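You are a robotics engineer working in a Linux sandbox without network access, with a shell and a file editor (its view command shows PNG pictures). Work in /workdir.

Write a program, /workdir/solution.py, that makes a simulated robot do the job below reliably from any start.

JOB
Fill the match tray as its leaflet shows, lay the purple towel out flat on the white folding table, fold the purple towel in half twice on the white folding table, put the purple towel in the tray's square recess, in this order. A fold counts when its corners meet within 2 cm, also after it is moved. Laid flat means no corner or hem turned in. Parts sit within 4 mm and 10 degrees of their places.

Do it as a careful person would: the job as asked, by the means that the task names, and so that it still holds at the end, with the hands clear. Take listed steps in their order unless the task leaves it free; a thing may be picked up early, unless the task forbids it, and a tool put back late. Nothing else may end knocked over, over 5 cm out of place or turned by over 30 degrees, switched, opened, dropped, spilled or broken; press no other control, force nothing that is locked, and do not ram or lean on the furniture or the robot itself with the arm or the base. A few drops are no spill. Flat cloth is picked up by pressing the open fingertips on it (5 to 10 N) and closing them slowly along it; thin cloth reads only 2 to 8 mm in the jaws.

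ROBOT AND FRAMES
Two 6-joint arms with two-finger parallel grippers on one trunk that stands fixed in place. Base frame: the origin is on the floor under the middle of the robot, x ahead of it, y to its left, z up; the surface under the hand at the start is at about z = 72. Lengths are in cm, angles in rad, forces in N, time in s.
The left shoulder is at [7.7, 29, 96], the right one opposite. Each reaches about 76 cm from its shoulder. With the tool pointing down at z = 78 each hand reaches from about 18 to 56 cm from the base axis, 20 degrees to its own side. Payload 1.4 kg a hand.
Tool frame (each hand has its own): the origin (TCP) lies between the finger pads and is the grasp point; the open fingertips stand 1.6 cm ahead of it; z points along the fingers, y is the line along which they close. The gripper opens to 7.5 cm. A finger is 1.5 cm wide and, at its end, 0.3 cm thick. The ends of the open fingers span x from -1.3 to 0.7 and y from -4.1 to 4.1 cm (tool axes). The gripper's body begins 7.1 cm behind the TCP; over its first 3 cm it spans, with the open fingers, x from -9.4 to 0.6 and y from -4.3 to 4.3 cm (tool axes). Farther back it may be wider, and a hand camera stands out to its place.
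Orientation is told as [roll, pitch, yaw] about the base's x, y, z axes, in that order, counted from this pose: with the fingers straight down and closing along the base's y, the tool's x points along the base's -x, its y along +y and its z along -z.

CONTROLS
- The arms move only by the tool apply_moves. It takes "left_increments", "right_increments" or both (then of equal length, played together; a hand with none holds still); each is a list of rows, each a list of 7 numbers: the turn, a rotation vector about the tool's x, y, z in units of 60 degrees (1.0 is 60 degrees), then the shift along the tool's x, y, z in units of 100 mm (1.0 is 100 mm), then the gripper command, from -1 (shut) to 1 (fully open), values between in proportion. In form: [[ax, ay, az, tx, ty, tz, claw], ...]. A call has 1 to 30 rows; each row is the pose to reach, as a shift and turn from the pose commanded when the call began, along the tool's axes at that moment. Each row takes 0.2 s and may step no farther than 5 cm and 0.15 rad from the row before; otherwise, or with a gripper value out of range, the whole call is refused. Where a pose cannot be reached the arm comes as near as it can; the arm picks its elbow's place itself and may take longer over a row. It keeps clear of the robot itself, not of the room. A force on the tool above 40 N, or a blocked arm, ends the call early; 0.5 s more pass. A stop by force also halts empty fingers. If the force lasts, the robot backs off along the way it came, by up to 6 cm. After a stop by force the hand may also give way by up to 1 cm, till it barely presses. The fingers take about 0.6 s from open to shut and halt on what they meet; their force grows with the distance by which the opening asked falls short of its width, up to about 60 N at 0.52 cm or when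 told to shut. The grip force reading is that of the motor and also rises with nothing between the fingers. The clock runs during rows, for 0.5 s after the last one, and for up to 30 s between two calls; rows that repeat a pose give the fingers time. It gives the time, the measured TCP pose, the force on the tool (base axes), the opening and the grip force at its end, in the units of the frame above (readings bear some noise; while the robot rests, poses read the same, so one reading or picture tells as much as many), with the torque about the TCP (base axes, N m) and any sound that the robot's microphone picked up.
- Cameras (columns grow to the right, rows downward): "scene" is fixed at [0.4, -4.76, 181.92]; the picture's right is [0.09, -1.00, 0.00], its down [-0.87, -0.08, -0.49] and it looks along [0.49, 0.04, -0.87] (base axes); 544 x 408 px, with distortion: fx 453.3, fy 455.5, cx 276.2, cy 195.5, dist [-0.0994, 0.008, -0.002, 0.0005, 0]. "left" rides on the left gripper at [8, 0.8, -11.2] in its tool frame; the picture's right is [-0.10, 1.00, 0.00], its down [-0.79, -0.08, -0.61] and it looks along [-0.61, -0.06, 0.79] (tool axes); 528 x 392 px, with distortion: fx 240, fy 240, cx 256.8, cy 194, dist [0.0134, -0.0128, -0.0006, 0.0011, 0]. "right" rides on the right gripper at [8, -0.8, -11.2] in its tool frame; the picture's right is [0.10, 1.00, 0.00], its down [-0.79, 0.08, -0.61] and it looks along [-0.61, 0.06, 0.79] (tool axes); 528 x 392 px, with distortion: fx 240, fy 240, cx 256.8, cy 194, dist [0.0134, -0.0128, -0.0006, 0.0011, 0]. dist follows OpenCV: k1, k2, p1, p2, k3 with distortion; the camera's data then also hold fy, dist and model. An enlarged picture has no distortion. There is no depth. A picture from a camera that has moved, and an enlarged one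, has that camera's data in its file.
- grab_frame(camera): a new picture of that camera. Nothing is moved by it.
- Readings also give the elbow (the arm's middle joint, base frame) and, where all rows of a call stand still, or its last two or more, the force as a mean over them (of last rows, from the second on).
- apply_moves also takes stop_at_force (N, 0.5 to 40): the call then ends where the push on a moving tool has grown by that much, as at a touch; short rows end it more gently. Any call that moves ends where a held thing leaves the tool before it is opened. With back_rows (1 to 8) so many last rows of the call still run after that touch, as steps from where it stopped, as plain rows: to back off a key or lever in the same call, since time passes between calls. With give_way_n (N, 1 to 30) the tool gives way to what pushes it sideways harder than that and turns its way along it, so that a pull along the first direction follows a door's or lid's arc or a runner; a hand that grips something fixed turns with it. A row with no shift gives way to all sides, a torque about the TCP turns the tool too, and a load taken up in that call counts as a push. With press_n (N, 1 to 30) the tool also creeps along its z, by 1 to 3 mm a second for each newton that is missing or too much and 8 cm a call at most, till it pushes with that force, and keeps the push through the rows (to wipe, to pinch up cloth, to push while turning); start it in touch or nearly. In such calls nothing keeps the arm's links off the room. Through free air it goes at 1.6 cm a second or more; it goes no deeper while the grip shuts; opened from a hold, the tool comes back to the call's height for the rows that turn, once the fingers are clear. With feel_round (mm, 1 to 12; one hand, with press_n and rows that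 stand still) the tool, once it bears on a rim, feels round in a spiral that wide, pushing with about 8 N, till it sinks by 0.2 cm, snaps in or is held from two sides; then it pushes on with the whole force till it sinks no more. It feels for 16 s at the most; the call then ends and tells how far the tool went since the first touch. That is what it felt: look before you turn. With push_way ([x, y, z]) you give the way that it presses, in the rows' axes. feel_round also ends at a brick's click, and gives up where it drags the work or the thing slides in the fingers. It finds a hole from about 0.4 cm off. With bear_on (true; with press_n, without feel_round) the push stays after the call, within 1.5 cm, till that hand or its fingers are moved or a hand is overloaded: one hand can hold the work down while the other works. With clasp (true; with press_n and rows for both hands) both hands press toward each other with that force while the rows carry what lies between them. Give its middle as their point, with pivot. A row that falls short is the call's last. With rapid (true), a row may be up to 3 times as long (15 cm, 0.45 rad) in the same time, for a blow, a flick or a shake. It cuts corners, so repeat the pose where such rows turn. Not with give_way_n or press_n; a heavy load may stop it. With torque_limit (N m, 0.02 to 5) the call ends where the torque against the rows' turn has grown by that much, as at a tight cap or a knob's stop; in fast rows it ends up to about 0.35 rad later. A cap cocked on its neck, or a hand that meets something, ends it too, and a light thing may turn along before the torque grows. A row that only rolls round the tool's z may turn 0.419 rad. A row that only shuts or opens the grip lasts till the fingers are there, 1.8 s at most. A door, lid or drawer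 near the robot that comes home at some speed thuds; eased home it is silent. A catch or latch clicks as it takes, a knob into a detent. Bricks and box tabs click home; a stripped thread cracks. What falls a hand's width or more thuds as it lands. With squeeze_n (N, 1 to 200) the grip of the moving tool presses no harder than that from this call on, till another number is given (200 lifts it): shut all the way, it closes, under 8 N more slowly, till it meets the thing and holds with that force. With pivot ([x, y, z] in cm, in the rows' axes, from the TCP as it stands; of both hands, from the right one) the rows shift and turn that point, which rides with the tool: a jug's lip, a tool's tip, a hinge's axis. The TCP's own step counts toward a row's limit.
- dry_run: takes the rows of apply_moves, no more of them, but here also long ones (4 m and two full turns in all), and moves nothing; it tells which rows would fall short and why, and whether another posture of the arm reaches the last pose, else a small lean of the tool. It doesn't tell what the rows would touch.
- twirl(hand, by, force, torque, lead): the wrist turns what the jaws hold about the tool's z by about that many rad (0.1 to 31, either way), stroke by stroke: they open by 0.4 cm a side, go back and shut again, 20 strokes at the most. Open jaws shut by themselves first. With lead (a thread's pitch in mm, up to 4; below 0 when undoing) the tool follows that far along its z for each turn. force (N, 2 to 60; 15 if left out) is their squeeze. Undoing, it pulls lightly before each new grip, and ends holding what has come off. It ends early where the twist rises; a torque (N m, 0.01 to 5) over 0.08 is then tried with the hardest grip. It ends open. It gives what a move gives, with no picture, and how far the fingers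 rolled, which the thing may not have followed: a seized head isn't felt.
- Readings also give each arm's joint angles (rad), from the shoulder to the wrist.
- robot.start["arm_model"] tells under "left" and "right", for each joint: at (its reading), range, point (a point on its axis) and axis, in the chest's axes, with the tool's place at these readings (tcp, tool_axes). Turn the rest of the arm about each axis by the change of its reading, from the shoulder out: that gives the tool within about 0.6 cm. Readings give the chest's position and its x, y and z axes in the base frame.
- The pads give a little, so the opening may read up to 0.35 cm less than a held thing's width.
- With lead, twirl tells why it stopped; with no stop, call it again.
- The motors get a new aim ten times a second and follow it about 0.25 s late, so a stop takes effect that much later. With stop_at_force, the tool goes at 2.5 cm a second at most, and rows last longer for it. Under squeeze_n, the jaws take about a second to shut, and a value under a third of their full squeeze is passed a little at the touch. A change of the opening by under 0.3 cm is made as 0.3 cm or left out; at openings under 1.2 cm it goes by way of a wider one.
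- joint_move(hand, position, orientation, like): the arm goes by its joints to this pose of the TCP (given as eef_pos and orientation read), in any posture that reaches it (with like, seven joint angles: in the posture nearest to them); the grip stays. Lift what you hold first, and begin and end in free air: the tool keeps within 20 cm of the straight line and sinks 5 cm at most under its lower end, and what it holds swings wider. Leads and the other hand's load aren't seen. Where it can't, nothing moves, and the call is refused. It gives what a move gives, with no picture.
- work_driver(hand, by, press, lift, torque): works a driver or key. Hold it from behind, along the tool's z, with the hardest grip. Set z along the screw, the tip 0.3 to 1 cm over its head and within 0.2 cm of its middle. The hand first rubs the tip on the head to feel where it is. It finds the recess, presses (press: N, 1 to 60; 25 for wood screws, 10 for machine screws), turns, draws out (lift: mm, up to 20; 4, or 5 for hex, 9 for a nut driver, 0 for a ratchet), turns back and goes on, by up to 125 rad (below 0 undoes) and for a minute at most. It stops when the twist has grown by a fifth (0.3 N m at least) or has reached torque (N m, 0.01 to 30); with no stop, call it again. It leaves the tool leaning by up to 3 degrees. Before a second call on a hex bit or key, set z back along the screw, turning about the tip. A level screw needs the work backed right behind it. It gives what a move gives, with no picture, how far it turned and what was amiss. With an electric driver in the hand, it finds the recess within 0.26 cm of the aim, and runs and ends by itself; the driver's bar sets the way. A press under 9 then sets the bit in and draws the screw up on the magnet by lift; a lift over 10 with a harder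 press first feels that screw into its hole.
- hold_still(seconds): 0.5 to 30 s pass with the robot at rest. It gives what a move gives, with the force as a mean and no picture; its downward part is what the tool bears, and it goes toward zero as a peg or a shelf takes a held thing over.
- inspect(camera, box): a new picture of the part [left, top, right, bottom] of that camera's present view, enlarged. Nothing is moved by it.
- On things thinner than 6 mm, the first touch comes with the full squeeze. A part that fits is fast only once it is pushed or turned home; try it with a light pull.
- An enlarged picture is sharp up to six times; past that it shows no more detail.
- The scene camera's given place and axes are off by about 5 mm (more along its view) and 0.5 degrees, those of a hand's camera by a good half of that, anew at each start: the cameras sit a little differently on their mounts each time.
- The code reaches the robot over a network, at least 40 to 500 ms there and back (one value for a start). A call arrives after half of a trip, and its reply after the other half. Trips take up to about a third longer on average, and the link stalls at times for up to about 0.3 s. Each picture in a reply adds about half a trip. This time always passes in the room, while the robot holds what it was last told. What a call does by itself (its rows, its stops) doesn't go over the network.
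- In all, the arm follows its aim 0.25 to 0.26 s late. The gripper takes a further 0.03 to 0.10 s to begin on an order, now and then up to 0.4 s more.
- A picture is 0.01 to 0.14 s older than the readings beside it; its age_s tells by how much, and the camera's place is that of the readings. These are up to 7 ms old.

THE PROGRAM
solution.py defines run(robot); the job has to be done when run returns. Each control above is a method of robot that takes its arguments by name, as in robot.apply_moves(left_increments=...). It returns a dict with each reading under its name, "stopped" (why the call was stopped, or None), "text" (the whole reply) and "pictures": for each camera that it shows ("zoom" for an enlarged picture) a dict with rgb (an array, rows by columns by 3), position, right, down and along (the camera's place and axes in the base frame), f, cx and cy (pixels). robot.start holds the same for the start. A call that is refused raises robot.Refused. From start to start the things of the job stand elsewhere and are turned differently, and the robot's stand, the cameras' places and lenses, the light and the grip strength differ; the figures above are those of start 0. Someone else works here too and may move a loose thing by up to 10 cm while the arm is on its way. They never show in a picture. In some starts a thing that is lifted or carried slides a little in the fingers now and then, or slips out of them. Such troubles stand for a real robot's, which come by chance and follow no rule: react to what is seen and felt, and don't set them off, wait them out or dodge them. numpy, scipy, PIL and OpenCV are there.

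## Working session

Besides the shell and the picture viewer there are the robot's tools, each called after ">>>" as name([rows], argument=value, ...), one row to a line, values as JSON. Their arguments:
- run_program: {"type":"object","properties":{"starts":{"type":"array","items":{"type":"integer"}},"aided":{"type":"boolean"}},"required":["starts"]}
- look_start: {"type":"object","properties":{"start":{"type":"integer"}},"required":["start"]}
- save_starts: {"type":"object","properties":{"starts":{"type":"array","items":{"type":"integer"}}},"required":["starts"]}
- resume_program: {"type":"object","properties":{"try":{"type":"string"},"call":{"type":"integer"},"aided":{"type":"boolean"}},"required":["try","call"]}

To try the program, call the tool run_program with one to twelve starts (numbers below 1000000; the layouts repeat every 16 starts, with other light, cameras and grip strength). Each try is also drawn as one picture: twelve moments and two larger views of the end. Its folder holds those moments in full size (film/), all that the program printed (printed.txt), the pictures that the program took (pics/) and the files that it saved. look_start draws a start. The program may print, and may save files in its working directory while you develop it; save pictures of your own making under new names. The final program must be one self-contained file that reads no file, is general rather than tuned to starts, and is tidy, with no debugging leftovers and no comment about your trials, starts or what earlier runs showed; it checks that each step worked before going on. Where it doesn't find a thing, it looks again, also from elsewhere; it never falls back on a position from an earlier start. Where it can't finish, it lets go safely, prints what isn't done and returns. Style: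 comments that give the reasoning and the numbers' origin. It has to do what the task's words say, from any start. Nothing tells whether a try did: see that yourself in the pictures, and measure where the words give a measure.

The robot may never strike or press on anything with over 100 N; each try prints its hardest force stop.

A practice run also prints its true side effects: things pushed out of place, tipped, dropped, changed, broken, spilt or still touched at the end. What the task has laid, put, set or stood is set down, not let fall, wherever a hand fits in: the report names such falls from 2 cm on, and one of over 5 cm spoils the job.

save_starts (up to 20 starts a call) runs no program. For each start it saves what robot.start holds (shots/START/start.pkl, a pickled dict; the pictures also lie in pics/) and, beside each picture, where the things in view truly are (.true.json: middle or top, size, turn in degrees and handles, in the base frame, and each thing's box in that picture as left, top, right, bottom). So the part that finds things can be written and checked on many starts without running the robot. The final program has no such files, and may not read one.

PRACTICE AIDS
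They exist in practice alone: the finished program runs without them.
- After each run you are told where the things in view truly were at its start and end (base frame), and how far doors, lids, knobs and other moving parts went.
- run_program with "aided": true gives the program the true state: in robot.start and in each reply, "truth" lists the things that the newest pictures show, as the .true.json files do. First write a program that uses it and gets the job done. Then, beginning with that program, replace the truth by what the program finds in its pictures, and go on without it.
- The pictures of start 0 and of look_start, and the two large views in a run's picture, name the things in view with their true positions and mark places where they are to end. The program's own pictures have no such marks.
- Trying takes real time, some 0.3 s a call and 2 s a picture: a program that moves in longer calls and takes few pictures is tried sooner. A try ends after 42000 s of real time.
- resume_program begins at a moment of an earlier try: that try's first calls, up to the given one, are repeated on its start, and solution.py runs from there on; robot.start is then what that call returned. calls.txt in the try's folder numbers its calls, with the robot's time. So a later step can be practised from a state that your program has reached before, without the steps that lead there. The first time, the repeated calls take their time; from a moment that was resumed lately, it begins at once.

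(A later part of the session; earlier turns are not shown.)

```bash
cd /workdir; cat src/20_rig.py
```

```text
# ------------------------------------------------------------------------------------------------------ the rig

OPEN = 7.5
# Friction holds a joint until its command leads the reading by this much, going down and going up
# (measured with small steps of each joint; the values are kept up to date as the arm moves).
DEAD_BAND = np.array([[-4.5, -16.0, -9.0, -9.0, -9.0, -6.0], [4.5, 11.5, 7.0, 8.0, 9.0, 6.0]]) / 1000
STIFFNESS = np.array([60.0, 61.0, 60.0, 19.0, 19.0, 19.0])     # N m per rad of lead, from pressing on the table
# The outline of an open finger in the tool's axes, measured on enlarged side views of the gripper:
# z, the least and the greatest x, and the thickness there.
FINGER = np.array([[1.6, -0.45, 0.65, 0.3], [-1.0, -2.9, 0.7, 0.8], [-3.0, -4.8, 0.75, 1.5], [-4.2, -6.3, 0.8, 1.9],
                   [-5.3, -9.5, 0.8, 2.2], [-6.3, -9.5, 0.8, 2.3]])
TIP = FINGER[0, 0]


def finger_corners(opening, sign):
    return np.array([[x, sign * (opening / 2 + y), z] for z, x0, x1, thick in FINGER for x in (x0, x1)
                     for y in (0, thick)])


class Arm:
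    """One arm. Its poses are true ones: the readings plus the joint offsets found by calibration."""

    def __init__(self, side, start):
        self.side = side
        self.offset = np.zeros(6)
        self.band = DEAD_BAND.copy()
        self.opening = OPEN
        self.take(start)
        self.picture = start['pictures'][side]
        self.white = table_white(self.picture['rgb'])
        view = View(self.picture, self.white)
        p, R = self.command = forward(side, self.read)
        self.eye, self.eye_axes = (view.c - p) @ R, R.T @ view.R
        self.command_known = False

    def take(self, reply):
        """Keeps a reply's readings. The tool's pose has more digits than the joint angles, so they come from it."""
        R = Rotation.from_euler('xyz', reply[self.side + '_orientation']).as_matrix() @ DOWN
        self.read = solve(self.side, np.array(reply[self.side + '_eef_pos'], float), R)[0]
        self.gap = float(reply[self.side + '_finger_gap'])
        self.force = np.array(reply.get(self.side + '_mean force', reply[self.side + '_ft_force']), float)

    @property
    def q(self):
        return self.read + self.offset

    @property
    def pose(self):
        return (*forward(self.side, self.q), self.opening)

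    def slack(self, p, R):
        """How far (rad) a pose is from the nearest joint limit or from the straight arm; below 0 it is out of reach."""
        q, stretch = solve(self.side, p, R)
        q -= self.offset
        return min((q - LIMITS[:, 0]).min(), (LIMITS[:, 1] - q).min(), (0.995 - stretch) * 8)

    def eased(self, p, R):
        """The axes R, with the fingers leaning outward as much more as the wrist's range and the arm's length need."""
        for _ in range(25):
            q, stretch = solve(self.side, p, R)
            excess = max((q[3] - self.offset[3] - LIMITS[3, 1] + 0.03) / 3, (stretch - 0.993) * 2)
            if excess < 3e-4:
                break
            R = rot(min(excess, 0.1) * toward(q[0] - math.pi / 2)) @ R
        return R

    def pushing(self, p, R, force):
        """The pose to ask for so that the tool, stopped at (p, R), pushes with this force. The joints are springs."""
        q = solve(self.side, p, R)[0]
        levers = np.array([forward(self.side, q + 1e-4 * joint)[0] - forward(self.side, q)[0] for joint in np.eye(6)]) / 1e-2
        return forward(self.side, q + levers @ force / STIFFNESS)

    def path(self, *stops, step=3.0, rows=1):
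        """Rows from the present pose through the stops, each (place, axes) or (place, axes, opening)."""
        result = [self.pose]
        for stop in stops:
            result += glide(result[-1], (np.asarray(stop[0], float), *stop[1:], result[-1][2])[:3], step, rows)
        return result[1:]

    def swing(self, p, R, opening=None, start=None):
        """Rows to a pose with all joints turning evenly, for long ways through free air."""
        start = start or self.pose
        q0, q1 = (solve(self.side, place, self.eased(place, axes))[0] for place, axes in (start[:2], (p, R)))
        coarse = [forward(self.side, q0 + t * (q1 - q0)) for t in np.linspace(0, 1, 7)]
        n = math.ceil(sum(max(norm(b[0] - a[0]) / 3.4, norm(rotvec(a[1].T @ b[1])) / 0.1)
                          for a, b in zip(coarse, coarse[1:]))) + 1
        poses = [forward(self.side, q0 + ease(t) * (q1 - q0)) for t in np.arange(1, n + 1) / n]
        floor = min(start[0][2], p[2])
        return [(at(place, max(place[2], floor)), axes, start[2] if opening is None else opening) for place, axes in poses]

    def commands(self, rows):
        """The poses to command for these rows: each joint leads by its dead band in the way that it turns."""
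        low, high = self.band
        lead = np.clip(solve(self.side, *self.command)[0] - self.read, low, high)
        before, result = self.q, []
        for p, R, opening in rows:
            q = solve(self.side, p, self.eased(p, R))[0]
            lead = np.clip(lead + (q - before) / 0.003 * (high - low), low, high)
            result.append((*forward(self.side, np.clip(q - self.offset + lead, *(0.995 * LIMITS.T))), opening))
            before = q
        return result

    def learn(self, before):
        """After a free move, what a joint still lags behind its command is the edge of its dead band."""
        lead = solve(self.side, *self.command)[0] - self.read
        for j, moved in enumerate(self.read - before):
            edge = int(moved > 0)
            if 0.003 < abs(moved) < 0.12 and abs(lead[j] - self.band[edge, j]) < 0.008:
                self.band[edge, j] += 0.35 * (lead[j] - self.band[edge, j])

    def camera(self, p, R, view=None):
        """A view (by default a blank one) with its camera where it is when the tool has this pose."""
        view = copy.copy(view or View(self.picture, self.white))
        view.c, view.R = p + R @ self.eye, R @ self.eye_axes
        return view

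    def finger_mask(self, view, grow=0.15):
        """Where the fingers and the gripper's body cover a picture of this hand, with a margin of grow cm."""
        mask = np.zeros(view.rgb.shape[:2], np.uint8)
        local = self.camera(np.zeros(3), np.eye(3), view)
        body = np.array(list(itertools.product((-9.5, 0.9), (-6.5, 6.5), (-6.0, -9.0))))
        pieces = [finger_corners(self.gap, sign)[i:i + 8] for sign in (-1, 1) for i in range(0, 20, 4)]
        for corners in pieces + [body]:
            cv2.fillConvexPoly(mask, cv2.convexHull(np.round(local.project(corners)).astype(np.int32)), 1)
        size = 2 * round(grow * local.scale(np.zeros(3))) + 1
        return cv2.dilate(mask, np.ones((size, size), np.uint8))


class Rig:
    """The robot: two arms and three cameras."""

    def __init__(self, robot):
        self.robot = robot
        self.arms = {side: Arm(side, robot.start) for side in SIDES}
        picture = robot.start['pictures']['scene']
        self.white = table_white(picture['rgb'])
        self.scene = View(picture, self.white)

    def take(self, reply):
        for arm in self.arms.values():
            arm.take(reply)
        return reply

    def move(self, paths, touching=False, **options):
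        """Plays the rows of one or both arms, {arm: rows}. Returns why it stopped early, or None."""
        count = max(len(rows) for rows in paths.values())
        tracks = {arm: [(*arm.command, arm.opening)] + arm.commands(rows + rows[-1:] * (count - len(rows)))
                  for arm, rows in paths.items()}
        i = 1
        while i < len(next(iter(tracks.values()))):
            # The lead can make a row longer than the 5 cm and 0.15 rad allowed; such rows are halved.
            if any(norm(t[i][0] - t[i - 1][0]) > 4.9 or norm(rotvec(t[i][1].T @ t[i - 1][1])) > 0.135
                   for t in tracks.values()):
                for track in tracks.values():
                    track.insert(i, halfway(track[i - 1], track[i]))
            else:
                i += 1
        before = {arm: arm.read for arm in paths}
        done = 1
        while done < i:
            # A call ends after 30 rows, or at 1.4 rad from its start, where turn vectors begin to overstate a step.
            end = done + 1
            while end < min(i, done + 30) and all(norm(rotvec(t[done - 1][1].T @ t[end][1])) < 1.4
                                                  for t in tracks.values()):
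                end += 1
            stopped = self.play({arm: track[done:end] for arm, track in tracks.items()}, touching, options)
            if stopped:
                return stopped
            done = end
        if not touching:
            for arm in paths:
                arm.learn(before[arm])
        return None

    def play(self, tracks, touching, options):
        for arm, track in tracks.items():
            p0, R0 = arm.command
            options = {**options, arm.side + '_increments': [
                [*map(float, rotvec(R0.T @ R) / (60 * DEG)), *map(float, (p - p0) @ R0 / 10),
                 float(np.clip(2 * opening / OPEN - 1, -1, 1))] for p, R, opening in track]}
        stopped = self.take(self.robot.apply_moves(**options))['stopped']
        for arm, track in tracks.items():
            arm.command, arm.opening = track[-1][:2], track[-1][2]
            if not touching and abs(solve(arm.side, *arm.command)[0] - arm.read).max() > 0.08:
                stopped = stopped or 'fell short'
        for arm in tracks:
            if stopped:
                # The robot has changed the commanded pose by itself; it lies near the reading.
                arm.command, arm.command_known = forward(arm.side, arm.read + arm.band.mean(0)), False
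        return stopped

    def renew(self, arm):
        """Makes the commanded pose known exactly, by commanding the present one outright. For free air only."""
        if not arm.command_known:
            p, R = forward(arm.side, arm.read)
            angles = Rotation.from_matrix(R @ DOWN).as_euler('xyz')
            try:
                self.take(self.robot.joint_move(hand=arm.side, position=p.tolist(), orientation=angles.tolist()))
            except self.robot.Refused:
                return
            arm.command, arm.command_known = (p, R), True

    def settle(self, arm, p, R, within=0.15, tries=2):
        """Trims the last millimetres that friction has left."""
        for _ in range(tries):
            now = arm.pose
            if norm(now[0] - p) < within and norm(rotvec(now[1].T @ R)) < 0.02:
                break
            self.move({arm: arm.path((p, R), step=0.6, rows=2)})

    def look(self, arm=None, around=None, margin=0.0):
        """A new picture of a hand's camera, or of the scene camera; enlarged around some points if they are given."""
        name = arm.side if arm else 'scene'
        whole = arm.camera(*arm.pose[:2]) if arm else self.scene
        box = None
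        if around is not None:
            pixels = np.clip(whole.project(np.reshape(around, (-1, 3))), 0, whole.size)
            grow = margin * whole.scale(np.reshape(around, (-1, 3)).mean(0))
            # Enlarging adds detail up to six times; the box gets the picture's own shape and stays inside it.
            half = max(((np.ptp(pixels, axis=0) / 2 + grow) / whole.size).max(), 0.5 / 6) * whole.size
            if half[0] < 0.42 * whole.size[0]:
                middle = np.clip((pixels.min(0) + pixels.max(0)) / 2, half, whole.size - half)
                box = [int(round(value)) for value in (*(middle - half), *(middle + half))]
        if box:
            picture = self.robot.inspect(camera=name, box=box)['pictures']['zoom']
        else:
            picture = self.robot.grab_frame(camera=name)['pictures'][name]
        view = View(picture, arm.white if arm else self.white)
        view.c, view.R = whole.c, whole.R
        view.hidden = arm.finger_mask(view) if arm else self.arms_mask(view)
        return view

    def arms_mask(self, view, postures=None):
        """Where the arms cover a scene picture, drawn as thick lines that hold links, motors and hand cameras."""
        mask = np.zeros(view.rgb.shape[:2], np.uint8)
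        for side, q in (postures or {side: arm.q for side, arm in self.arms.items()}).items():
            points, R = skeleton(side, q)
            tcp = points[-1]
            links = [(points[0] - 10 * UP, points[0], 4.5), (points[0], points[1], 5.0), (points[1], points[2], 6.0),
                     (points[2], points[3], 6.0), (points[3], tcp + R @ [-4.4, 0, -8], 4.0),
                     (tcp + R @ [-4.4, 0, -5], tcp + R @ [-4.4, 0, -8], 7.0), (tcp + R @ [0, 4, 1], tcp + R @ [0, -4, 1], 1.5),
                     (tcp + R @ [-4.4, 0, -12.5], tcp + R @ [8.8, 0, -12.1], 2.0)]
            for a, b, radius in links:
                ends = [tuple(int(k) for k in np.clip(view.project(e), -9000, 9000)) for e in (a, b)]
                cv2.line(mask, *ends, 1, int(min(2 * radius * max(view.scale(a), view.scale(b)), 2000)) + 1)
        return mask

    def park(self, *arms, clear=None):
        """Swings arms out to their own sides; given points, to where they hide the least of the ground between them."""
        paths = {}
        for arm in arms:
            yaws = np.array([70, 40, 5] if clear is not None else [70]) * DEG * (1 if arm.side == 'left' else -1)
            poses = [(at(SHOULDER[arm.side] + 26 * toward(yaw), 97.0), attitude(yaw, 10 * DEG)) for yaw in yaws]
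            if clear is not None:
                ground = np.zeros(self.scene.rgb.shape[:2], np.uint8)
                cv2.fillConvexPoly(ground, cv2.convexHull(self.scene.project(clear).astype(np.int32)), 1)
                poses.sort(key=lambda pose: round(
                    20 * (ground & self.arms_mask(self.scene, {arm.side: solve(arm.side, *pose)[0]})).sum()
                    / max(ground.sum(), 1)))
            if norm(poses[0][0] - arm.pose[0]) > 2:
                paths[arm] = self.over(arm, *poses[0])
        if paths:
            self.move(paths)

    def over(self, arm, p, R, opening=None, height=85.0):
        """Rows that rise to a height above everything on the table, swing across and come straight down to a pose."""
        def aloft(place, axes):
            stops = [place + max(0.0, height - place[2]) * way_up(axes)]
            if stops[0][0] < 32 and stops[0][2] < 92:
                stops.append(np.array([32, *stops[0][1:]]))     # the hand turns only where it can't meet the shelf
            return stops

        start, p = arm.pose, np.asarray(p, float)
        if norm((p - start[0])[:2]) < 3 and norm(rotvec(R.T @ start[1])) < 0.2:
            return arm.path((p, R, start[2] if opening is None else opening))
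        rows = arm.path(*[(stop, start[1]) for stop in aloft(*start[:2]) if norm(stop - start[0]) > 1])
        *down, top = [p] + [stop for stop in aloft(p, R) if norm(stop - p) > 0.5]
        rows += arm.swing(top, R, opening, rows[-1] if rows else None)
        for stop in reversed(down):
            rows += glide(rows[-1], (stop, R, rows[-1][2]), 2.5, 2)
        return rows

    def go(self, arm, p, R, opening=None, height=85.0):
        """Takes one arm to a pose by way of free air, after parking the other one."""
        self.park(*(other for other in self.arms.values() if other is not arm))
        self.renew(arm)
        return self.move({arm: self.over(arm, p, R, opening, height)})

    def grip(self, openings, rows=1, **options):
        """Moves only the fingers, {arm: opening}."""
        return self.play({arm: [(*arm.command, opening)] * rows for arm, opening in openings.items()}, True, options)


def way_up(R):
    """The step for each cm of rise: straight up, but out from under the shelf if the fingers lean toward the robot."""
    return np.array([max(0.0, R[0, 2] / R[2, 2]), 0.0, 1.0])


def halfway(a, b):
    return (a[0] + b[0]) / 2, a[1] @ rot(rotvec(a[1].T @ b[1]) / 2), b[2]
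```

```bash
cd /workdir; cat src/30_tray.py
```

```text
# -------------------------------------------------------------------------------------------------- edge fitting

def search_edges(view, outline, reach, contrast):
    """Looks for a model's edges in a picture, up to reach (cm) across each of them.

    outline holds points, their tangents and the directions that lead out of the thing. contrast(inner, outer, deep)
    rates a step between two colours, given the pixels a little farther inside as well. Returns which points were
    found, their pixels and the edges' normals in the picture.
    """
    points, tangents, outward = outline
    pixels = view.project(points)
    normals = (view.project(points + 0.02 * tangents) - pixels)[:, ::-1] * [1, -1]
    normals *= np.sign(((view.project(points + 0.02 * outward) - pixels) * normals).sum(1, keepdims=True))
    normals /= np.maximum(np.linalg.norm(normals, axis=1, keepdims=True), 1e-9)
    span = max(reach * view.scale(points.mean(0)), 2.5)
    steps = np.linspace(-span, span, 2 * min(int(span * 3), 40) + 1)
    line = pixels[:, None] + normals[:, None] * steps[None, :, None]
    half = normals[:, None] * max(0.8, span / 30)
    strength = contrast(sample(view.smooth, line - half), sample(view.smooth, line + half), line - 3 * half)
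    strength *= view.shows(line) & (sample(view.hidden, line) == 0)
    best = np.clip(strength.argmax(1), 1, len(steps) - 2)
    a, b, c = (strength[np.arange(len(points)), best + k] for k in (-1, 0, 1))
    found = (b > 0.04) & (b >= np.maximum(a, c)) & (np.minimum(a, c) > 0) & (sample(view.hidden, pixels) == 0)
    shift = steps[best] + (steps[1] - steps[0]) * (c - a) / (2 * np.maximum(2 * b - a - c, 1e-6))
    return found, pixels + normals * shift[:, None], normals


def fit_edges(model, guess, spread, reaches, contrast):
    """Fits model(x) -> (view, outline) to the picture's edges; spread tells how far x may be from its guess.

    Returns x, and the share of the outline's points in sight that lie on an edge.
    """
    x = guess = np.array(guess, float)
    for reach in reaches:
        view, outline = model(x)
        found, pixels, normals = search_edges(view, outline, reach, contrast)
        scale = view.scale(outline[0].mean(0))
        grain = max(0.5, 0.015 * scale)     # how well one edge point is known, in pixels

        def misfit(x):
            view, outline = model(x)
            return np.r_[((view.project(outline[0]) - pixels) * normals).sum(1)[found] / grain, (x - guess) / spread]

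        def loss(z):
            # Edge points that are far off are outliers and lose their weight; the guess keeps its pull.
            k = np.r_[np.full(found.sum(), max(1.0, reach * scale / 6 / grain) ** 2), np.full(len(x), 1e6)]
            return np.array([k * np.log1p(z / k), 1 / (1 + z / k), np.zeros(len(z))])

        result = least_squares(misfit, x, loss=loss, x_scale=spread, max_nfev=12)
        x = result.x
    view, outline = model(x)
    pixels = view.project(outline[0])
    in_sight = (view.shows(pixels) & (sample(view.hidden, pixels) == 0)).sum()
    return x, (abs(result.fun[:-len(x)]) < 2.5).sum() / max(in_sight, min(0.3 * len(pixels), 36))


def ring(centre, radius, count):
    """The outline of a level circle."""
    outward = np.array([toward(2 * math.pi * (i + 0.5) / count) for i in range(count)])
    return np.array([centre + radius * outward, np.cross(UP, outward), outward])


def oblong(centre, half, step, yaw=0.0):
    """The outline of a level rectangle, without its very corners."""
    sides = []
    for i in range(4):
        out, along = toward(yaw + i * math.pi / 2), toward(yaw + (i + 1) * math.pi / 2)
        length = half[1 - i % 2]
        shares = np.linspace(-1, 1, max(4, round(2 * length / step))) * (length - min(0.4, 0.25 * length))
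        sides += [[centre + half[i % 2] * out + share * along, along, out] for share in shares]
    return np.array(sides).transpose(1, 0, 2)


# ----------------------------------------------------------------------------------------------------- the tray
# In the tray's own axes u runs along it toward the pockets and v to the left. The measures were taken from enlarged
# pictures. Each hole is (u, v, radius or half width, square or not), named after what the leaflet puts in it.

TRAY_HALF, TRAY_TOP, TRAY_FLOOR = (16.8, 10.6), TABLE + 1.8, TABLE + 0.4
RECESS_U, RECESS_HALF = -6.5, (9.5, 9.8)
HOLES = {'white ball': (6.8, 7.0, 2.2, False), 'red ball': (6.8, 0.0, 2.2, False),
         'yellow ball': (6.8, -7.0, 2.2, False), 'blue chalk': (13.8, 8.5, 1.3, True),
         'green chalk': (13.8, 4.1, 1.3, True), 'timer': (13.8, -0.2, 1.3, False), 'pick': (13.8, -4.1, 0.9, False),
         'shaper': (13.8, -8.3, 1.5, False)}


def tray_outline():
    """All edges of the tray's top in its own axes, and which of them are the outer ones."""
    inner = [oblong(at((RECESS_U, 0), TRAY_TOP), RECESS_HALF, 0.7)]
    for u, v, size, square in HOLES.values():
        centre = at((u, v), TRAY_TOP)
        inner.append(oblong(centre, (size, size), 0.4) if square else ring(centre, size, 24))
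    inner = np.concatenate(inner, 1) * np.array([1, 1, -1])[:, None, None]
    edges = np.concatenate([inner, oblong(at((0, 0), TRAY_TOP), TRAY_HALF, 0.7)], 1)
    return edges, np.arange(edges.shape[1]) >= inner.shape[1]


def woodiness(view):
    return view.tint(24, 13, 0.33, 0.16)


class Tray:
    EDGES, OUTER = tray_outline()

    def __init__(self, x, y, yaw):
        self.centre, self.yaw, self.axes = np.array([x, y, 0.0]), yaw, rot([0, 0, yaw])

    def point(self, u, v, z=TRAY_TOP):
        return self.centre + self.axes @ [u, v, z]

    def local(self, points):
        return (np.asarray(points) - self.centre) @ self.axes

    def corners(self):
        return np.array([self.point(i * TRAY_HALF[0], j * TRAY_HALF[1]) for i in (-1, 1) for j in (-1, 1)])

    @staticmethod
    def spot(view, near=None):
        """The tray's rough pose, by laying its pattern of wood and felt over the picture at every turn; or None."""
        cell = 0.5
        chart = Chart(near.centre - 38, near.centre + 38, cell) if near else Chart((-10, -90), (110, 90), cell)
        seen = 1 - view.hidden.astype(np.float32)
        layers = [chart.draw(view, seen * layer, TRAY_TOP) for layer in (
            woodiness(view), view.tint(131, 24, 0.2, 0.1), ramp(view.hsv[..., 2], 0.5, 0.6) * (view.hsv[..., 1] < 0.15))]
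        grid = Chart((-22, -22), (22.01, 22.01), cell).xy

        def match(yaw):
            u, v = np.moveaxis(grid @ rot([0, 0, yaw])[:2, :2], -1, 0)
            outside = np.maximum(abs(u) - TRAY_HALF[0], abs(v) - TRAY_HALF[1])
            felt = (abs(u - RECESS_U) < RECESS_HALF[0]) & (abs(v) < RECESS_HALF[1])
            for hole in HOLES.values():
                felt |= np.hypot(u - hole[0], v - hole[1]) < hole[2]
            body, rim = outside < 0, (outside > 0) & (outside < 2)
            wood = body & ~felt
            patterns = wood - 0.5 * felt - 0.5 * rim, 1.0 * felt - wood - 0.5 * rim, 0.3 * rim - body
            brown, green, white = (cv2.filter2D(layer, -1, np.float32(pattern) * cell ** 2, borderType=cv2.BORDER_CONSTANT)
                                   for layer, pattern in zip(layers, patterns))
            # Green alone may be a shirt, so it counts only as far as there is wood with it.
            _, best, _, pixel = cv2.minMaxLoc(brown + np.minimum(green, 3 * brown) + white)
            return best, *chart.places(pixel), yaw

        best = max(map(match, near.yaw + np.arange(-5, 6) * 8 * DEG if near else np.arange(45) * 8 * DEG))
        best = max(map(match, best[3] + np.arange(-3, 4) * 1.5 * DEG))
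        return Tray(*best[1:]) if best[0] > 150 else None      # the whole tray has 712 cm2

    def fit(self, view, turn, shift, reaches):
        """The view with its camera moved so that the tray, where it is taken to be, meets its edges in the picture.

        turn and shift tell how far the camera may be off. Also returns how much of the outline fits.
        """
        edges = self.EDGES @ self.axes.T
        edges[0] += self.centre
        # Where the tray's outer wall shows, its top edge is wood against wood.
        used = ~(self.OUTER & (((view.c - edges[0]) * edges[2]).sum(1) > -1))
        edges, outer, wood = edges[:, used], self.OUTER[used, None], view.tint(18, 26, 0.13, 0.1)    # glare pales it

        def contrast(inner, beyond, deep):
            # Wood is redder than felt and shadow, and far less blue than the table.
            return np.where(outer, (beyond - inner)[..., 2], (inner - beyond)[..., 0]) * (sample(wood, deep) > 0.5)

        change, quality = fit_edges(lambda x: (view.moved(x), edges), np.zeros(6), np.repeat([turn, shift], 3),
                                    reaches, contrast)
        return view.moved(change), quality

    def as_seen(self, view, fitted):
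        """Where the tray is if the camera is at view's place, given the view fitted to this tray."""
        turn = view.R @ fitted.R.T
        middle = view.c + turn @ (self.point(0, 0) - fitted.c)
        return Tray(middle[0], middle[1], heading(turn @ self.axes[:, 0]))


# -------------------------------------------------------------------------------------------------- calibration

APEX = np.array([0.68, 0.13, 1.53])     # the point of a fingertip that stands out in its hand's picture (y past the pad)
WIDE = (1.3, 0.9, 0.5, 0.3, 0.15)       # search reaches (cm) after a rough guess


def vantage(arm, target, yaw, tilt, distance, off_axis=17 * DEG):
    """The tool pose that shows a point from that far away; by default where the fingers leave the picture free."""
    R = attitude(yaw, tilt)
    return target - R @ (distance * np.array([-math.sin(off_axis), 0, math.cos(off_axis)]) + arm.eye), R


def bare_table(view):
    """A chart of the table, and on it how far (cm) each place is from anything that is not plain, white table."""
    chart = Chart((10, -70), (75, 80), 0.5)
    bare = (view.hsv[..., 2] > 0.55) & (view.hsv[..., 1] < 0.2) & (view.hidden == 0)
    bare = np.pad(chart.draw(view, bare.astype(np.float32), TABLE) > 0.6, 1).astype(np.uint8)
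    return chart, cv2.distanceTransform(bare, cv2.DIST_L2, 5)[1:-1, 1:-1] * chart.cell


def fingertips(rig, arm):
    """Where the two open fingertips are in their hand's picture; None unless both stand against something plain."""
    p, R, _ = arm.pose
    apexes = [APEX * [1, sign, 1] + [0, sign * arm.gap / 2, 0] for sign in (-1, 1)]
    view = arm.camera(np.zeros(3), np.eye(3), rig.look(arm, [p + R @ apex for apex in apexes], 1.6))
    value, pixels = view.hsv[..., 2], []
    grid = np.stack(np.meshgrid(*map(np.arange, view.size)), -1)
    for apex in apexes:
        expected, scale = view.project(apex), view.scale(apex)
        ahead = unit(view.project(apex + [0.05, 0, 0.1]) - expected)
        near = np.linalg.norm(grid - expected, axis=-1) < 1.4 * scale
        dark, bright = np.percentile(value[near], [4, 60])
        finger = (near & (value < (dark + bright) / 2)).astype(np.uint8)
        contours = cv2.findContours(finger, cv2.RETR_EXTERNAL, cv2.CHAIN_APPROX_NONE)[0]
        if bright - dark < 0.2 or not contours:
            return None
        contour = max(contours, key=cv2.contourArea)[:, 0].astype(float)
        reach = contour @ ahead
        tip = contour[reach > reach.max() - 0.06 * scale].mean(0)
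        tip += ahead * (reach.max() + 0.5 - tip @ ahead)
        # A true tip is a wedge of about 100 degrees with nothing else dark around it.
        around = np.linalg.norm(grid - tip, axis=-1) < 0.5 * scale
        if norm(tip - expected) > 1.1 * scale or not 0.23 < finger[around].mean() < 0.34:
            return None
        pixels.append(tip)
    # A shift of the camera moves both tips alike.
    apart = np.diff(pixels - view.project(apexes), axis=0)[0] / view.scale(apexes[0])
    return (view, np.array(apexes), np.array(pixels)) if abs(apart[0]) < 0.55 and abs(apart[1]) < 0.2 else None


def measure_fingertips(rig, arm, chart, room):
    """Holds the open fingers over the barest stretches of table until their tips have been measured."""
    options = []
    for turn, reach, tilt in itertools.product(range(-70, 71, 10), range(34, 66, 4), (0, 20)):
        target = at(SHOULDER[arm.side] + reach * toward(turn * DEG), TABLE)
        p, R = vantage(arm, target, turn * DEG, tilt * DEG, 29 + tilt / 2, 30 * DEG)
        if arm.slack(p, R) > 0.1 and p[0] > 27:
            behind = [target + k * (8 + tilt / 8) * R[:, 1] for k in (-1, 1)]
            options.append((min(sample(room, chart.pixels(behind)).min(), 8) - 0.02 * reach, p, R))
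    options.sort(key=lambda option: -option[0])
    for _, p, R in options[:12:3]:
        rig.go(arm, p, R, OPEN)
        tips = fingertips(rig, arm)
        if tips:
            return tips
    return None


def tray_postures(rig, arm, tray):
    """Safe tool poses that show the tray, near ones first, and as unlike each other as may be."""
    target = tray.point(2, 0)
    radial = heading(target - SHOULDER[arm.side])
    poses = []
    for distance in 29, 36, 44, 52, 60:
        for turn, tilt in itertools.product((0, -25, 25, -55, 55), (0, 12, 24, 36, 45)):
            p, R = vantage(arm, target, radial + turn * DEG, tilt * DEG, distance)
            if (85 < p[2] < 99 and arm.slack(p, R) > 0.12 and (p + R @ arm.eye)[2] > 93 and p[0] > 24
                    and tray.local(p)[0] < 12):
                poses.append((p, R))
        if len(poses) >= 10:
            break
    postures = np.array([solve(arm.side, *pose)[0] * [2, 2, 2, 1, 1, 0.6] for pose in poses])
    order = [0] if poses else []
    while len(order) < min(len(poses), 7):
        order.append(int(np.linalg.norm(postures[:, None] - postures[order], axis=-1).min(1).argmax()))
    return [poses[i] for i in order]


def calibrate(rig):
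    """Finds the joints' offsets, the three cameras' true places and the tray, all from pictures of the tray.

    The readings are off by up to 6 degrees, but nearly all of that is one constant for each joint.
    """
    left, right = rig.arms.values()
    tray = Tray.spot(rig.look())
    rig.park(left, right, clear=tray and tray.corners())
    overview = rig.look()
    tray = (Tray.spot(overview) or tray or search_with_hand(rig, right, Tray.spot)
            or search_with_hand(rig, left, Tray.spot))
    if tray is None:
        raise Trouble('the tray was not found')
    scene = rig.look(None, tray.corners(), 4.0)
    fitted, scene_quality = tray.fit(scene, 0.01, 0.7, WIDE)
    if scene_quality > 0.4:
        tray = tray.as_seen(scene, fitted)
    tips, sights = {}, []
    for arm in left, right:
        tips[arm] = measure_fingertips(rig, arm, *bare_table(overview))
        count = 0
        for p, R in tray_postures(rig, arm, tray):
            rig.go(arm, p, R)
            view = rig.look(arm, tray.corners(), 4.0)
            rough = Tray.spot(view, tray)
            if rough:
                fitted, quality = rough.fit(view, 0.08, 2.0, WIDE)
                if quality > 0.5:
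                    sights.append((arm, arm.read, rough.local(fitted.c), rough.axes.T @ fitted.R))
                    count += 1
            if count == 3:
                break
        if count < 2:
            raise Trouble(f'the {arm.side} camera could not measure the tray')
    tray = adjust(rig, tray, sights, tips)
    fitted, quality = tray.fit(scene, 0.01, 0.7, WIDE)
    if quality > 0.4:
        rig.scene.c, rig.scene.R = fitted.c, fitted.R
    return tray


def adjust(rig, tray, sights, tips):
    """Solves for the tray's pose and, for each arm, six joint offsets and its camera's shift and turn on the hand."""
    arms = list(rig.arms.values())
    first = np.array([*tray.centre[:2], tray.yaw] + [0.0] * 24)
    spread = np.array([0.9, 0.9, 0.009] + 2 * ([0.03] * 6 + [0.3] * 3 + [0.005] * 3))    # as the task describes them

    def unpack(x):
        return Tray(*x[:3]), {arm: (own[:6], arm.eye + own[6:9], rot(own[9:]) @ arm.eye_axes)
                              for arm, own in zip(arms, x[3:].reshape(2, 12))}

    def misfit(x):
        tray, own = unpack(x)
        errors = [(x - first) / spread]
        for arm, read, place, axes in sights:
            offset, eye, eye_axes = own[arm]
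            p, R = forward(arm.side, read + offset)
            seen = tray.axes @ axes @ eye_axes.T
            # The play in the joints leaves about 1.2 mm and 0.25 degrees unexplained.
            errors += [(tray.point(*place) - seen @ eye - p) / 0.12, rotvec(seen @ R.T) / 0.0045]
        for arm in arms:
            if tips[arm]:
                view, apexes, pixels = copy.copy(tips[arm][0]), *tips[arm][1:]
                view.c, view.R = own[arm][1:]
                errors.append((view.project(apexes) - pixels).ravel() / view.scale(apexes[0]) / 0.015)
        return np.concatenate(errors)

    tray, own = unpack(least_squares(misfit, first, x_scale=spread, loss='soft_l1', f_scale=2.0).x)
    for arm in arms:
        arm.offset, arm.eye, arm.eye_axes = own[arm]
    return tray


def search_with_hand(rig, arm, find):
    """Sweeps a hand's camera over the table until find(view) gives something."""
    result = None
    for turn in 0, 35, 70:
        yaw = (turn - 10) * DEG * (-1 if arm.side == 'left' else 1)
        rig.go(arm, at(SHOULDER[arm.side] + 38 * toward(yaw), 97.0), attitude(yaw, 15 * DEG))
        result = find(rig.look(arm))
        if result:
            break
    return result
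```

```bash
cd /workdir; cat src/40_parts.py src/60_cloth.py src/dev2.py
```

```text
# ---------------------------------------------------------------------------------------------- seeing the parts
# In the leaflet's order. Each part has its half width, its height, its colour (hue, spread, least saturation) and the
# prisms that make its outline: half width, lower and upper end, and whether it bears that colour. The prisms were
# fitted to enlarged pictures, so they allow for the rounded rims.

BALL = 3.075
CHALK = [(1.10, 2.4, 2.68, True), (1.18, 0.03, 2.35, False)]
KINDS = {
    'white ball': (BALL, 2 * BALL, None, []),
    'red ball': (BALL, 2 * BALL, (2, 13, 0.5), []),
    'yellow ball': (BALL, 2 * BALL, (43, 12, 0.33), []),
    'blue chalk': (1.2, 2.7, (209, 18, 0.3), CHALK),
    'green chalk': (1.2, 2.7, (141, 20, 0.28), CHALK),
    'timer': (1.2, 5.0, (24, 10, 0.36), [(1.19, 4.5, 4.97, True), (1.19, 0.03, 0.5, True)]),
    'pick': (0.8, 4.2, (2, 13, 0.36), [(0.79, 3.0, 4.1, True), (0.78, 0.05, 2.9, False)]),
    'shaper': (1.4, 3.0, (43, 11, 0.36), [(1.39, 0.05, 2.92, True)]),
}


def hull_mask(view, points, margin=0.0):
    """The part of a picture that a convex body with these points covers, with a margin in cm."""
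    mask = np.zeros(view.rgb.shape[:2], np.uint8)
    if ((points - view.c) @ view.R[:, 2]).max() > 1:
        hull = cv2.convexHull(np.clip(view.project(points), -9000, 9000).round().astype(np.int32))
        cv2.fillConvexPoly(mask, hull, 1)
        if margin:
            cv2.polylines(mask, [hull], True, 1, int(min(2 * margin * view.scale(points.mean(0)), 200)) + 1)
    return mask


def hull_area(pixels):
    """The area and the middle of the convex hull of some pixels."""
    m = cv2.moments(cv2.convexHull(np.reshape(pixels, (-1, 2)).astype(np.float32)))
    return m['m00'], np.array([m['m10'], m['m01']]) / max(m['m00'], 1e-9)


class Part:
    """A part and what is known of it: its middle and its own axes (z is its upward axis), or None for both."""

    def __init__(self, name):
        self.name = name
        self.half, self.height, self.colour, self.prisms = KINDS[name]
        self.ball, self.square = not self.prisms, HOLES[name][3]
        self.centre = self.axes = None
        self.likeness, self.refuted = 0.0, []
        self.seated = False

    def seat(self, tray):
        """Where its middle belongs. A ball rests on the rim of its hole, the rest on the tray's floor."""
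        u, v, size, _ = HOLES[self.name]
        return tray.point(u, v, TRAY_TOP + math.sqrt(BALL ** 2 - size ** 2) if self.ball else TRAY_FLOOR + self.height / 2)

    def tint(self, view):
        if self.colour:
            return view.tint(*self.colour, 0.12)
        return (ramp(view.hsv[..., 1], 0.4, 0.32) * ramp(view.hsv[..., 2], 0.3, 0.4)).astype(np.float32)

    def outline(self, eye):
        """The outline in the part's own axes as seen from the point eye, and which of its points are coloured."""
        if self.ball:
            way, share = unit(eye), BALL / norm(eye)
            across = unit(np.cross(way, [0.1, 1.0, 0.2]))
            edges = ring(np.zeros(3), BALL * math.sqrt(1 - share ** 2), 48) @ np.array([across, np.cross(way, across), way])
            edges[0] += way * BALL * share
            return edges, np.ones(48, bool)
        pieces, coloured = [], []
        for half, low, high, tinted in self.prisms:
            low, high = low - self.height / 2, high - self.height / 2
            rim = oblong(np.zeros(3), (half, half), 0.25) if self.square else ring(np.zeros(3), half, 36)
            near = ((eye - rim[0]) * rim[2]).sum(1) > 0
            # On the near side the outline follows the lower rim, on the far side the upper one.
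            rim[0, :, 2] = np.where(near == (eye[2] > high), low, high)
            own = [rim if tinted else rim[:, near]]
            if self.square:
                radius = half * math.sqrt(2) - 0.05
                sides = sorted((toward((i + 0.5) * math.pi / 2) for i in range(4)),
                               key=lambda side: wrap(heading(eye - radius * side) - heading(eye)))[::3]
            else:
                spread = math.acos(min(1.0, half / max(norm(eye[:2]), 1e-6)))
                sides, radius = [toward(heading(eye) + k * spread) for k in (-1, 1)], half
            if norm(eye[:2]) > 3 * half:
                own += [np.array([[at(radius * side, z)], [UP], [side]])
                        for side in sides for z in np.arange(low + 0.2, high - 0.15, 0.2)]
            pieces += own
            coloured += [tinted] * sum(piece.shape[1] for piece in own)
        return np.concatenate(pieces, 1), np.array(coloured)

    def contour(self, view, centre, axes, coloured_only=False):
        """Points on its outline when it lies so."""
        edges, coloured = self.outline((view.c - centre) @ axes)
        return centre + edges[0][coloured | (not coloured_only)] @ axes.T

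    def fit(self, view, centre, axes, shift, turn, reaches):
        """Fits the outline to a picture, given how far the guess may be off in shift and turn (3 numbers each).

        Returns the middle, the axes and how much of the outline fits.
        """
        tint = self.tint(view)
        if self.ball and self.colour:   # a glossy ball's rim mirrors the table and loses its colour
            tint = cv2.dilate(tint, np.ones((2 * round(0.3 * view.scale(centre)) + 1,) * 2, np.uint8))
        x = np.zeros(6)
        spread = np.maximum(np.r_[shift, turn], 1e-4)
        # The plain body is hard to tell from shadows, so it joins in only for the last, short search.
        for stage in reaches[:-1], reaches[-1:]:
            edges, coloured = self.outline((view.c - centre - x[:3]) @ rot(x[3:]) @ axes)
            if len(stage) > 1:
                edges, coloured = edges[:, coloured], coloured[coloured]

            def model(change):
                moved = edges @ (rot(change[3:]) @ axes).T
                moved[0] += centre + change[:3]
                return view, moved

            def contrast(inner, outer, deep):
                step = np.linalg.norm(inner - outer, axis=-1)
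                if not self.colour:
                    return 3 * step * (sample(tint, deep) > 0.5)
                paler = np.linalg.norm(outer / (outer.sum(-1, keepdims=True) + 0.1)
                                       - inner / (inner.sum(-1, keepdims=True) + 0.1), axis=-1)
                return np.where(coloured[:, None], (step + 2 * paler) / 3 * (sample(tint, deep) > 0.4), step)

            x, quality = fit_edges(model, x, spread, stage, contrast)
        return centre + x[:3], rot(x[3:]) @ axes, quality

    def sightings(self, view, blocked):
        """Where a picture may show the part standing on the table: a list of (likeness, middle, yaw)."""
        if not self.colour:
            return self.pale_sightings(view, blocked)
        mask = ((self.tint(view) > 0.5) & (blocked == 0)).astype(np.uint8)
        mask = cv2.morphologyEx(mask, cv2.MORPH_CLOSE, np.ones((3, 3), np.uint8))
        found = []
        for blob in cv2.findContours(mask, cv2.RETR_EXTERNAL, cv2.CHAIN_APPROX_NONE)[0]:
            area, middle = hull_area(blob)
            if area < 8 or view.rays(middle)[2] > -0.3:
                continue
            level = TABLE + self.height / 2
            centre, yaw = view.on_plane(middle, level), 0.0
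            if self.square:
                top = view.on_plane(blob[:, 0], TABLE + self.height)[:, :2]
                yaw = cv2.minAreaRect(top.astype(np.float32))[2] * DEG
            for _ in range(2):
                expected, own = hull_area(view.project(self.contour(view, centre, rot([0, 0, yaw]), True)))
                centre = centre + view.on_plane(middle, level) - view.on_plane(own, level)
            shape = hull_mask(view, self.contour(view, centre, rot([0, 0, yaw]), True))
            covered = cv2.fillConvexPoly(np.zeros_like(shape), cv2.convexHull(blob), 1)
            found.append(((shape & covered).sum() / max((shape | covered).sum(), 1), centre, yaw))
        return found

    def pale_sightings(self, view, blocked):
        """The white ball has no colour to go by, so every place is tried for a round, faint edge with white inside."""
        corners = view.on_plane([(0, 0), (view.size[0], 0), view.size, (0, view.size[1])], TABLE + BALL)
        chart = Chart(np.maximum(corners.min(0)[:2], (10, -75)), np.minimum(corners.max(0)[:2], (75, 75)), 0.3)
        centres = np.c_[chart.xy.reshape(-1, 2), np.full(chart.xy[..., 0].size, TABLE + BALL)]
        pale = self.tint(view) * (blocked == 0)
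        centres = centres[sample(pale, view.project(centres)) > 0.5]
        if not len(centres):
            return []
        ways = (centres - view.c) / np.linalg.norm(centres - view.c, axis=1, keepdims=True)
        across = np.cross(ways, view.R[:, 1])
        across /= np.linalg.norm(across, axis=1, keepdims=True)
        middle = view.project(centres)
        axes = [view.project(centres + BALL * d) - view.project(centres - BALL * d) for d in (across, np.cross(ways, across))]
        blur, logs = max(0.8, 0.12 * view.scale(np.median(centres, 0))), np.log(view.rgb + 0.1)
        detail = cv2.GaussianBlur(logs, (0, 0), blur) - cv2.GaussianBlur(logs, (0, 0), 3 * blur)    # no soft shadows
        gy, gx = np.gradient(detail, axis=(0, 1))
        # The edge's direction at twice its angle, so that it is the same for a light ball and a dark one.
        grain = np.dstack([(gx * gx - gy * gy).sum(-1), (2 * gx * gy).sum(-1)])
        grain /= (gx * gx + gy * gy).sum(-1, keepdims=True) + np.float32(0.003 / blur) ** 2
        score, inside = np.zeros(len(centres)), np.zeros(len(centres))
        for angle in np.arange(32) * math.pi / 16:
            spoke = (axes[0] * math.cos(angle) + axes[1] * math.sin(angle)) / 2
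            tx, ty = (axes[1] * math.cos(angle) - axes[0] * math.sin(angle)).T
            a, b = sample(grain, middle + spoke).T
            agreement = (a * (ty * ty - tx * tx) - 2 * b * tx * ty) / (tx * tx + ty * ty)
            score += agreement * abs(agreement) / 32
            inside += (sample(pale, middle + 0.7 * spoke) + sample(pale, middle + 0.25 * spoke)) / 64
        score *= ramp(inside, 0.6, 0.9)
        found = []
        for _ in range(3):
            best, place = score.max(), centres[score.argmax()]
            score[np.linalg.norm(centres - place, axis=1) < BALL] = 0
            if best > 0.3:
                centre, _, quality = self.fit(view, place, np.eye(3), [0.5, 0.5, 0.3], [0, 0, 0], (0.5, 0.3, 0.15))
                found.append(((best + quality) / 2, centre, 0.0))
        return found


# ----------------------------------------------------------------------------------------------- handling cloth

TOWEL, LAYER = 24.5, 0.3    # the towel's side and thickness
PRESS = 6.5                 # N; the task asks for 5 to 10


def pad(R):
    """The point, in the tool's axes, where the shut fingertips meet the table."""
    return np.array([0.1 + 0.55 * np.clip(-R[2, 0] / 0.15, -1, 1), 0.0, TIP])


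def tip_pose(point, R):
    return point - R @ pad(R), R


def tip_of(arm):
    p, R, _ = arm.pose
    return p + R @ pad(R)


def hand_yaw(R):
    return heading(R[:, 1]) - math.pi / 2


def pinch_axes(table, arm, point, yaw, freedom, either_way=True):
    """The hand's axes for a pinch at a point with level jaws, as near to this yaw as the arm's reach allows.

    Returns (cost, axes), or None.
    """
    body, options = gripper_points(arm, 4.0), []
    for flip, turn, tilt in itertools.product(range(1 + either_way), range(-freedom, freedom + 1, 5), range(-8, 45, 3)):
        options.append((abs(turn) / 25 + abs(tilt - 10) / 25, attitude(yaw + flip * math.pi + turn * DEG, tilt * DEG)))
    best = None
    for cost, R in sorted(options, key=lambda option: option[0]):
        if best and cost >= best[0]:
            break
        p = tip_pose(point, R)[0]
        slack = min(arm.slack(p, R), arm.slack(p + 4 * UP, R))
        cost += 2 * max(0.0, 0.25 - slack)
        if slack > 0.05 and (not best or cost < best[0]) and table.clearance(p + UP + body @ R.T) > 0.5:
            best = cost, R
    return best


def together(stops, step=2.0, rows=1):
    """Rows that take several arms' fingertips through their stops in step, {arm: [(point, axes), ...]}."""
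    paths = {arm: [arm.pose] for arm in stops}
    for i in range(len(next(iter(stops.values())))):
        ends = {}
        for arm, own in stops.items():
            point, R = own[i]
            ends[arm] = (*tip_pose(point, arm.eased(*tip_pose(point, R))), arm.opening)
        count = max(len(glide(paths[arm][-1], end, step, rows)) for arm, end in ends.items())
        for arm, end in ends.items():
            paths[arm] += glide(paths[arm][-1], end, step, count)
    return {arm: path[1:] for arm, path in paths.items()}


def along(curves, count):
    """Rows that take fingertips along curves, {arm: function from 0..1 to (point, axes)}."""
    paths = {arm: [] for arm in curves}
    for t, (arm, curve) in itertools.product(ease(np.arange(1, count + 1) / count), curves.items()):
        point, R = curve(t)
        paths[arm].append((*tip_pose(point, arm.eased(*tip_pose(point, R))), arm.opening))
    return paths


def blend(R0, R1, t):
    return R0 @ rot(t * rotvec(R0.T @ R1))


def pinch(rig, spots, force=PRESS):
    """Presses the open fingertips on the cloth and closes them slowly; spots is {arm: (point, axes)}."""
    rig.move(together({arm: [(point + 0.8 * UP, R)] for arm, (point, R) in spots.items()}, 1.3, 2), touching=True)
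    paths = {}
    for arm, (point, R) in spots.items():
        touch = tip_pose(point, R)
        paths[arm] = arm.path(touch, step=0.4) + [(*arm.pushing(*touch, -share * force * UP), arm.opening)
                                                  for share in (0.35, 0.7, 1.0, 1.0)]
    rig.move(paths, touching=True)
    # The gripper takes steps of 3 mm or more only, and none under 1.2 cm but the last.
    count = max(2, int((max(arm.opening for arm in spots) - 1.3) / 0.4))
    rig.play({arm: [(*arm.command, opening) for opening in [*np.linspace(arm.opening, 1.3, count + 1)[1:], 0.0, 0.0]]
              for arm in spots}, True, {'squeeze_n': 200})


def has_cloth(arm):
    return arm.gap > 0.15


def release(rig, arms, opening=3.0):
    rig.grip({arm: opening for arm in arms})
    rig.move(together({arm: [(tip_of(arm) + 6 * UP, arm.pose[1])] for arm in arms}, 1.5))


# ---- development hooks (logging only)
import pickle as _pk, time as _tm, os as _os, sys as _sys, traceback as _tb
np.set_printoptions(precision=2, suppress=True, linewidth=190)
class D:
    t0=_tm.time(); n=0; truth={}; rig=None; time=0; tag=''; f=None
START=int(_os.getcwd().rsplit('start',1)[-1]) if 'start' in _os.getcwd() else -1
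def log(*a):
    if D.f is None: D.f=open('dev.txt','a',buffering=1)
    print('[%6.1f %4d p%d]'%(D.time,_tm.time()-D.t0,D.n),*[round(float(x),3) if isinstance(x,(float,np.floating)) else x for x in a],file=D.f)
class _Spy:
    def __init__(s,robot):
        s._r=robot; s.start=robot.start; s.Refused=robot.Refused; s._note(robot.start)
    def _note(s,r):
        D.time=r.get('time',D.time)
        for t in r.get('truth') or []: D.truth[t['name']]=t
        if r.get('stopped'): log('STOPPED',r['stopped'])
        D.last=r
        return r
    def __getattr__(s,k):
        f=getattr(s._r,k)
        return lambda **kw: s._note(f(**kw))
_init=Rig.__init__
def _i(self,robot):
    _init(self,_Spy(robot)); D.rig=self
Rig.__init__=_i
_look=Rig.look
def _l(self,arm=None,*a,**k):
    v=_look(self,arm,*a,**k)
    _os.makedirs('v',exist_ok=True)
    white=arm.white if arm else self.white
    d={k:x for k,x in v.__dict__.items() if k not in('rgb','hsv','smooth','hidden')}
    d.update(png=cv2.imencode('.png',np.round(v.rgb*white).astype('u1'))[1],hid=cv2.imencode('.png',v.hidden)[1],white=white,cam=arm.side if arm else 'scene',
             tag=D.tag or _sys._getframe(1).f_code.co_name,truth=dict(D.truth),time=D.time,
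             arms={s:dict(read=x.read,offset=x.offset,eye=x.eye,eye_axes=x.eye_axes,gap=x.gap,opening=x.opening,force=x.force) for s,x in self.arms.items()})
    _pk.dump(d,open('v/%03d.pkl'%D.n,'wb')); v.number=D.n; D.n+=1
    return v
Rig.look=_l
NAMES={'white ball':'white match ball','red ball':'red match ball','yellow ball':'yellow match ball','blue chalk':'blue match chalk','green chalk':'green match chalk','timer':'sand shot timer','pick':'capped tip pick','shaper':'round tip shaper'}
def spy(owner,name,fmt=None):
    f=owner[name] if isinstance(owner,dict) else getattr(owner,name)
    def g(*a,**k):
        try: r=f(*a,**k)
        except Exception as e:
            log(name,'RAISED',repr(e)); raise
        try: log(name,*(fmt(r,*a,**k) if fmt else [r]))
        except Exception as e: log(name,'fmt error',repr(e))
        return r
    if isinstance(owner,dict): owner[name]=g
    else: setattr(owner,name,g)
G=globals()
spy(Tray,'fit',lambda r,s,v,*a:['q',r[1],'dc',r[0].c-v.c,'dR',rotvec(r[0].R@v.R.T)/DEG])
spy(G,'fingertips',lambda r,rig,arm:[arm.side,r and (r[2]-r[0].project(r[1])).ravel()/r[0].scale(r[1][0])])
spy(G,'adjust',lambda r,rig,*a:['tray',r.centre,r.yaw/DEG,*[(a.offset/DEG,a.eye) for a in rig.arms.values()]])
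def _terr(part,c):
    t=D.truth.get(NAMES[part.name]); return None if t is None or c is None else np.array(c)-t['centre']
spy(G,'plan',lambda r,t,p:[p.name,'cost',r[0],r[1].side,'take yaw/tilt',heading(-r[2][:,0])/DEG,math.asin(r[2][2,0]*-1)/DEG,'seat' if r[4] is None else r[4],'put',heading(-r[3][:,0])/DEG,math.asin(r[3][2,0]*-1)/DEG])
spy(G,'close_look',lambda r,t,a,p:[r,p.centre,'vs truth',_terr(p,p.centre)])
spy(G,'in_hand',lambda r,a,p,v,h:[r and r[0]-h[0]])
spy(G,'take_part',lambda r,t,a,p,R:[r and r[0],'gap',a.gap])
spy(G,'aim',lambda r,t,a,p,h:[r and ('hold',r[0][0],'lean',np.cross(p.axes[:,2],UP)[:2]/DEG,'off',p.centre-r[1]),'true off',_trueoff(p),'F',a.force])
spy(G,'seat_in_pocket',lambda r,t,a,p,*k:[r,a.pose[0],'F',a.force])
spy(G,'check_seated',lambda r,t,a,p:[r,'true off',_trueoff(p),D.truth.get(NAMES[p.name],{}).get('tilt')])
spy(Table,'search',lambda r,t,w:[[(p.name,round(p.likeness,2),None if p.centre is None else round(norm(_terr(p,p.centre)[:2]),1) if _terr(p,p.centre) is not None else '?') for p in w]])
def _trueoff(p):
    T=D.truth.get('wooden match tray');t=D.truth.get(NAMES[p.name])
    return None if not(T and t) else np.array(t['centre'])-p.seat(Tray(*T['centre'][:2],(T['yaw']+90)*DEG))
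_play=Rig.play
def _p(self,tracks,touching,options):
    r=_play(self,tracks,touching,options)
    if r: log('PLAY STOP',r,[(a.side,a.pose[0],t[-1][0]) for a,t in tracks.items()])
    return r
Rig.play=_p
_pfit=Part.fit
def _pf(self,view,c,ax,*a):
    r=_pfit(self,view,c,ax,*a)
    if _sys._getframe(1).f_code.co_name not in('pale_sightings','<genexpr>'): log('   pfit',self.name,'q',r[2],'d',r[0]-c)
    return r
Part.fit=_pf
```

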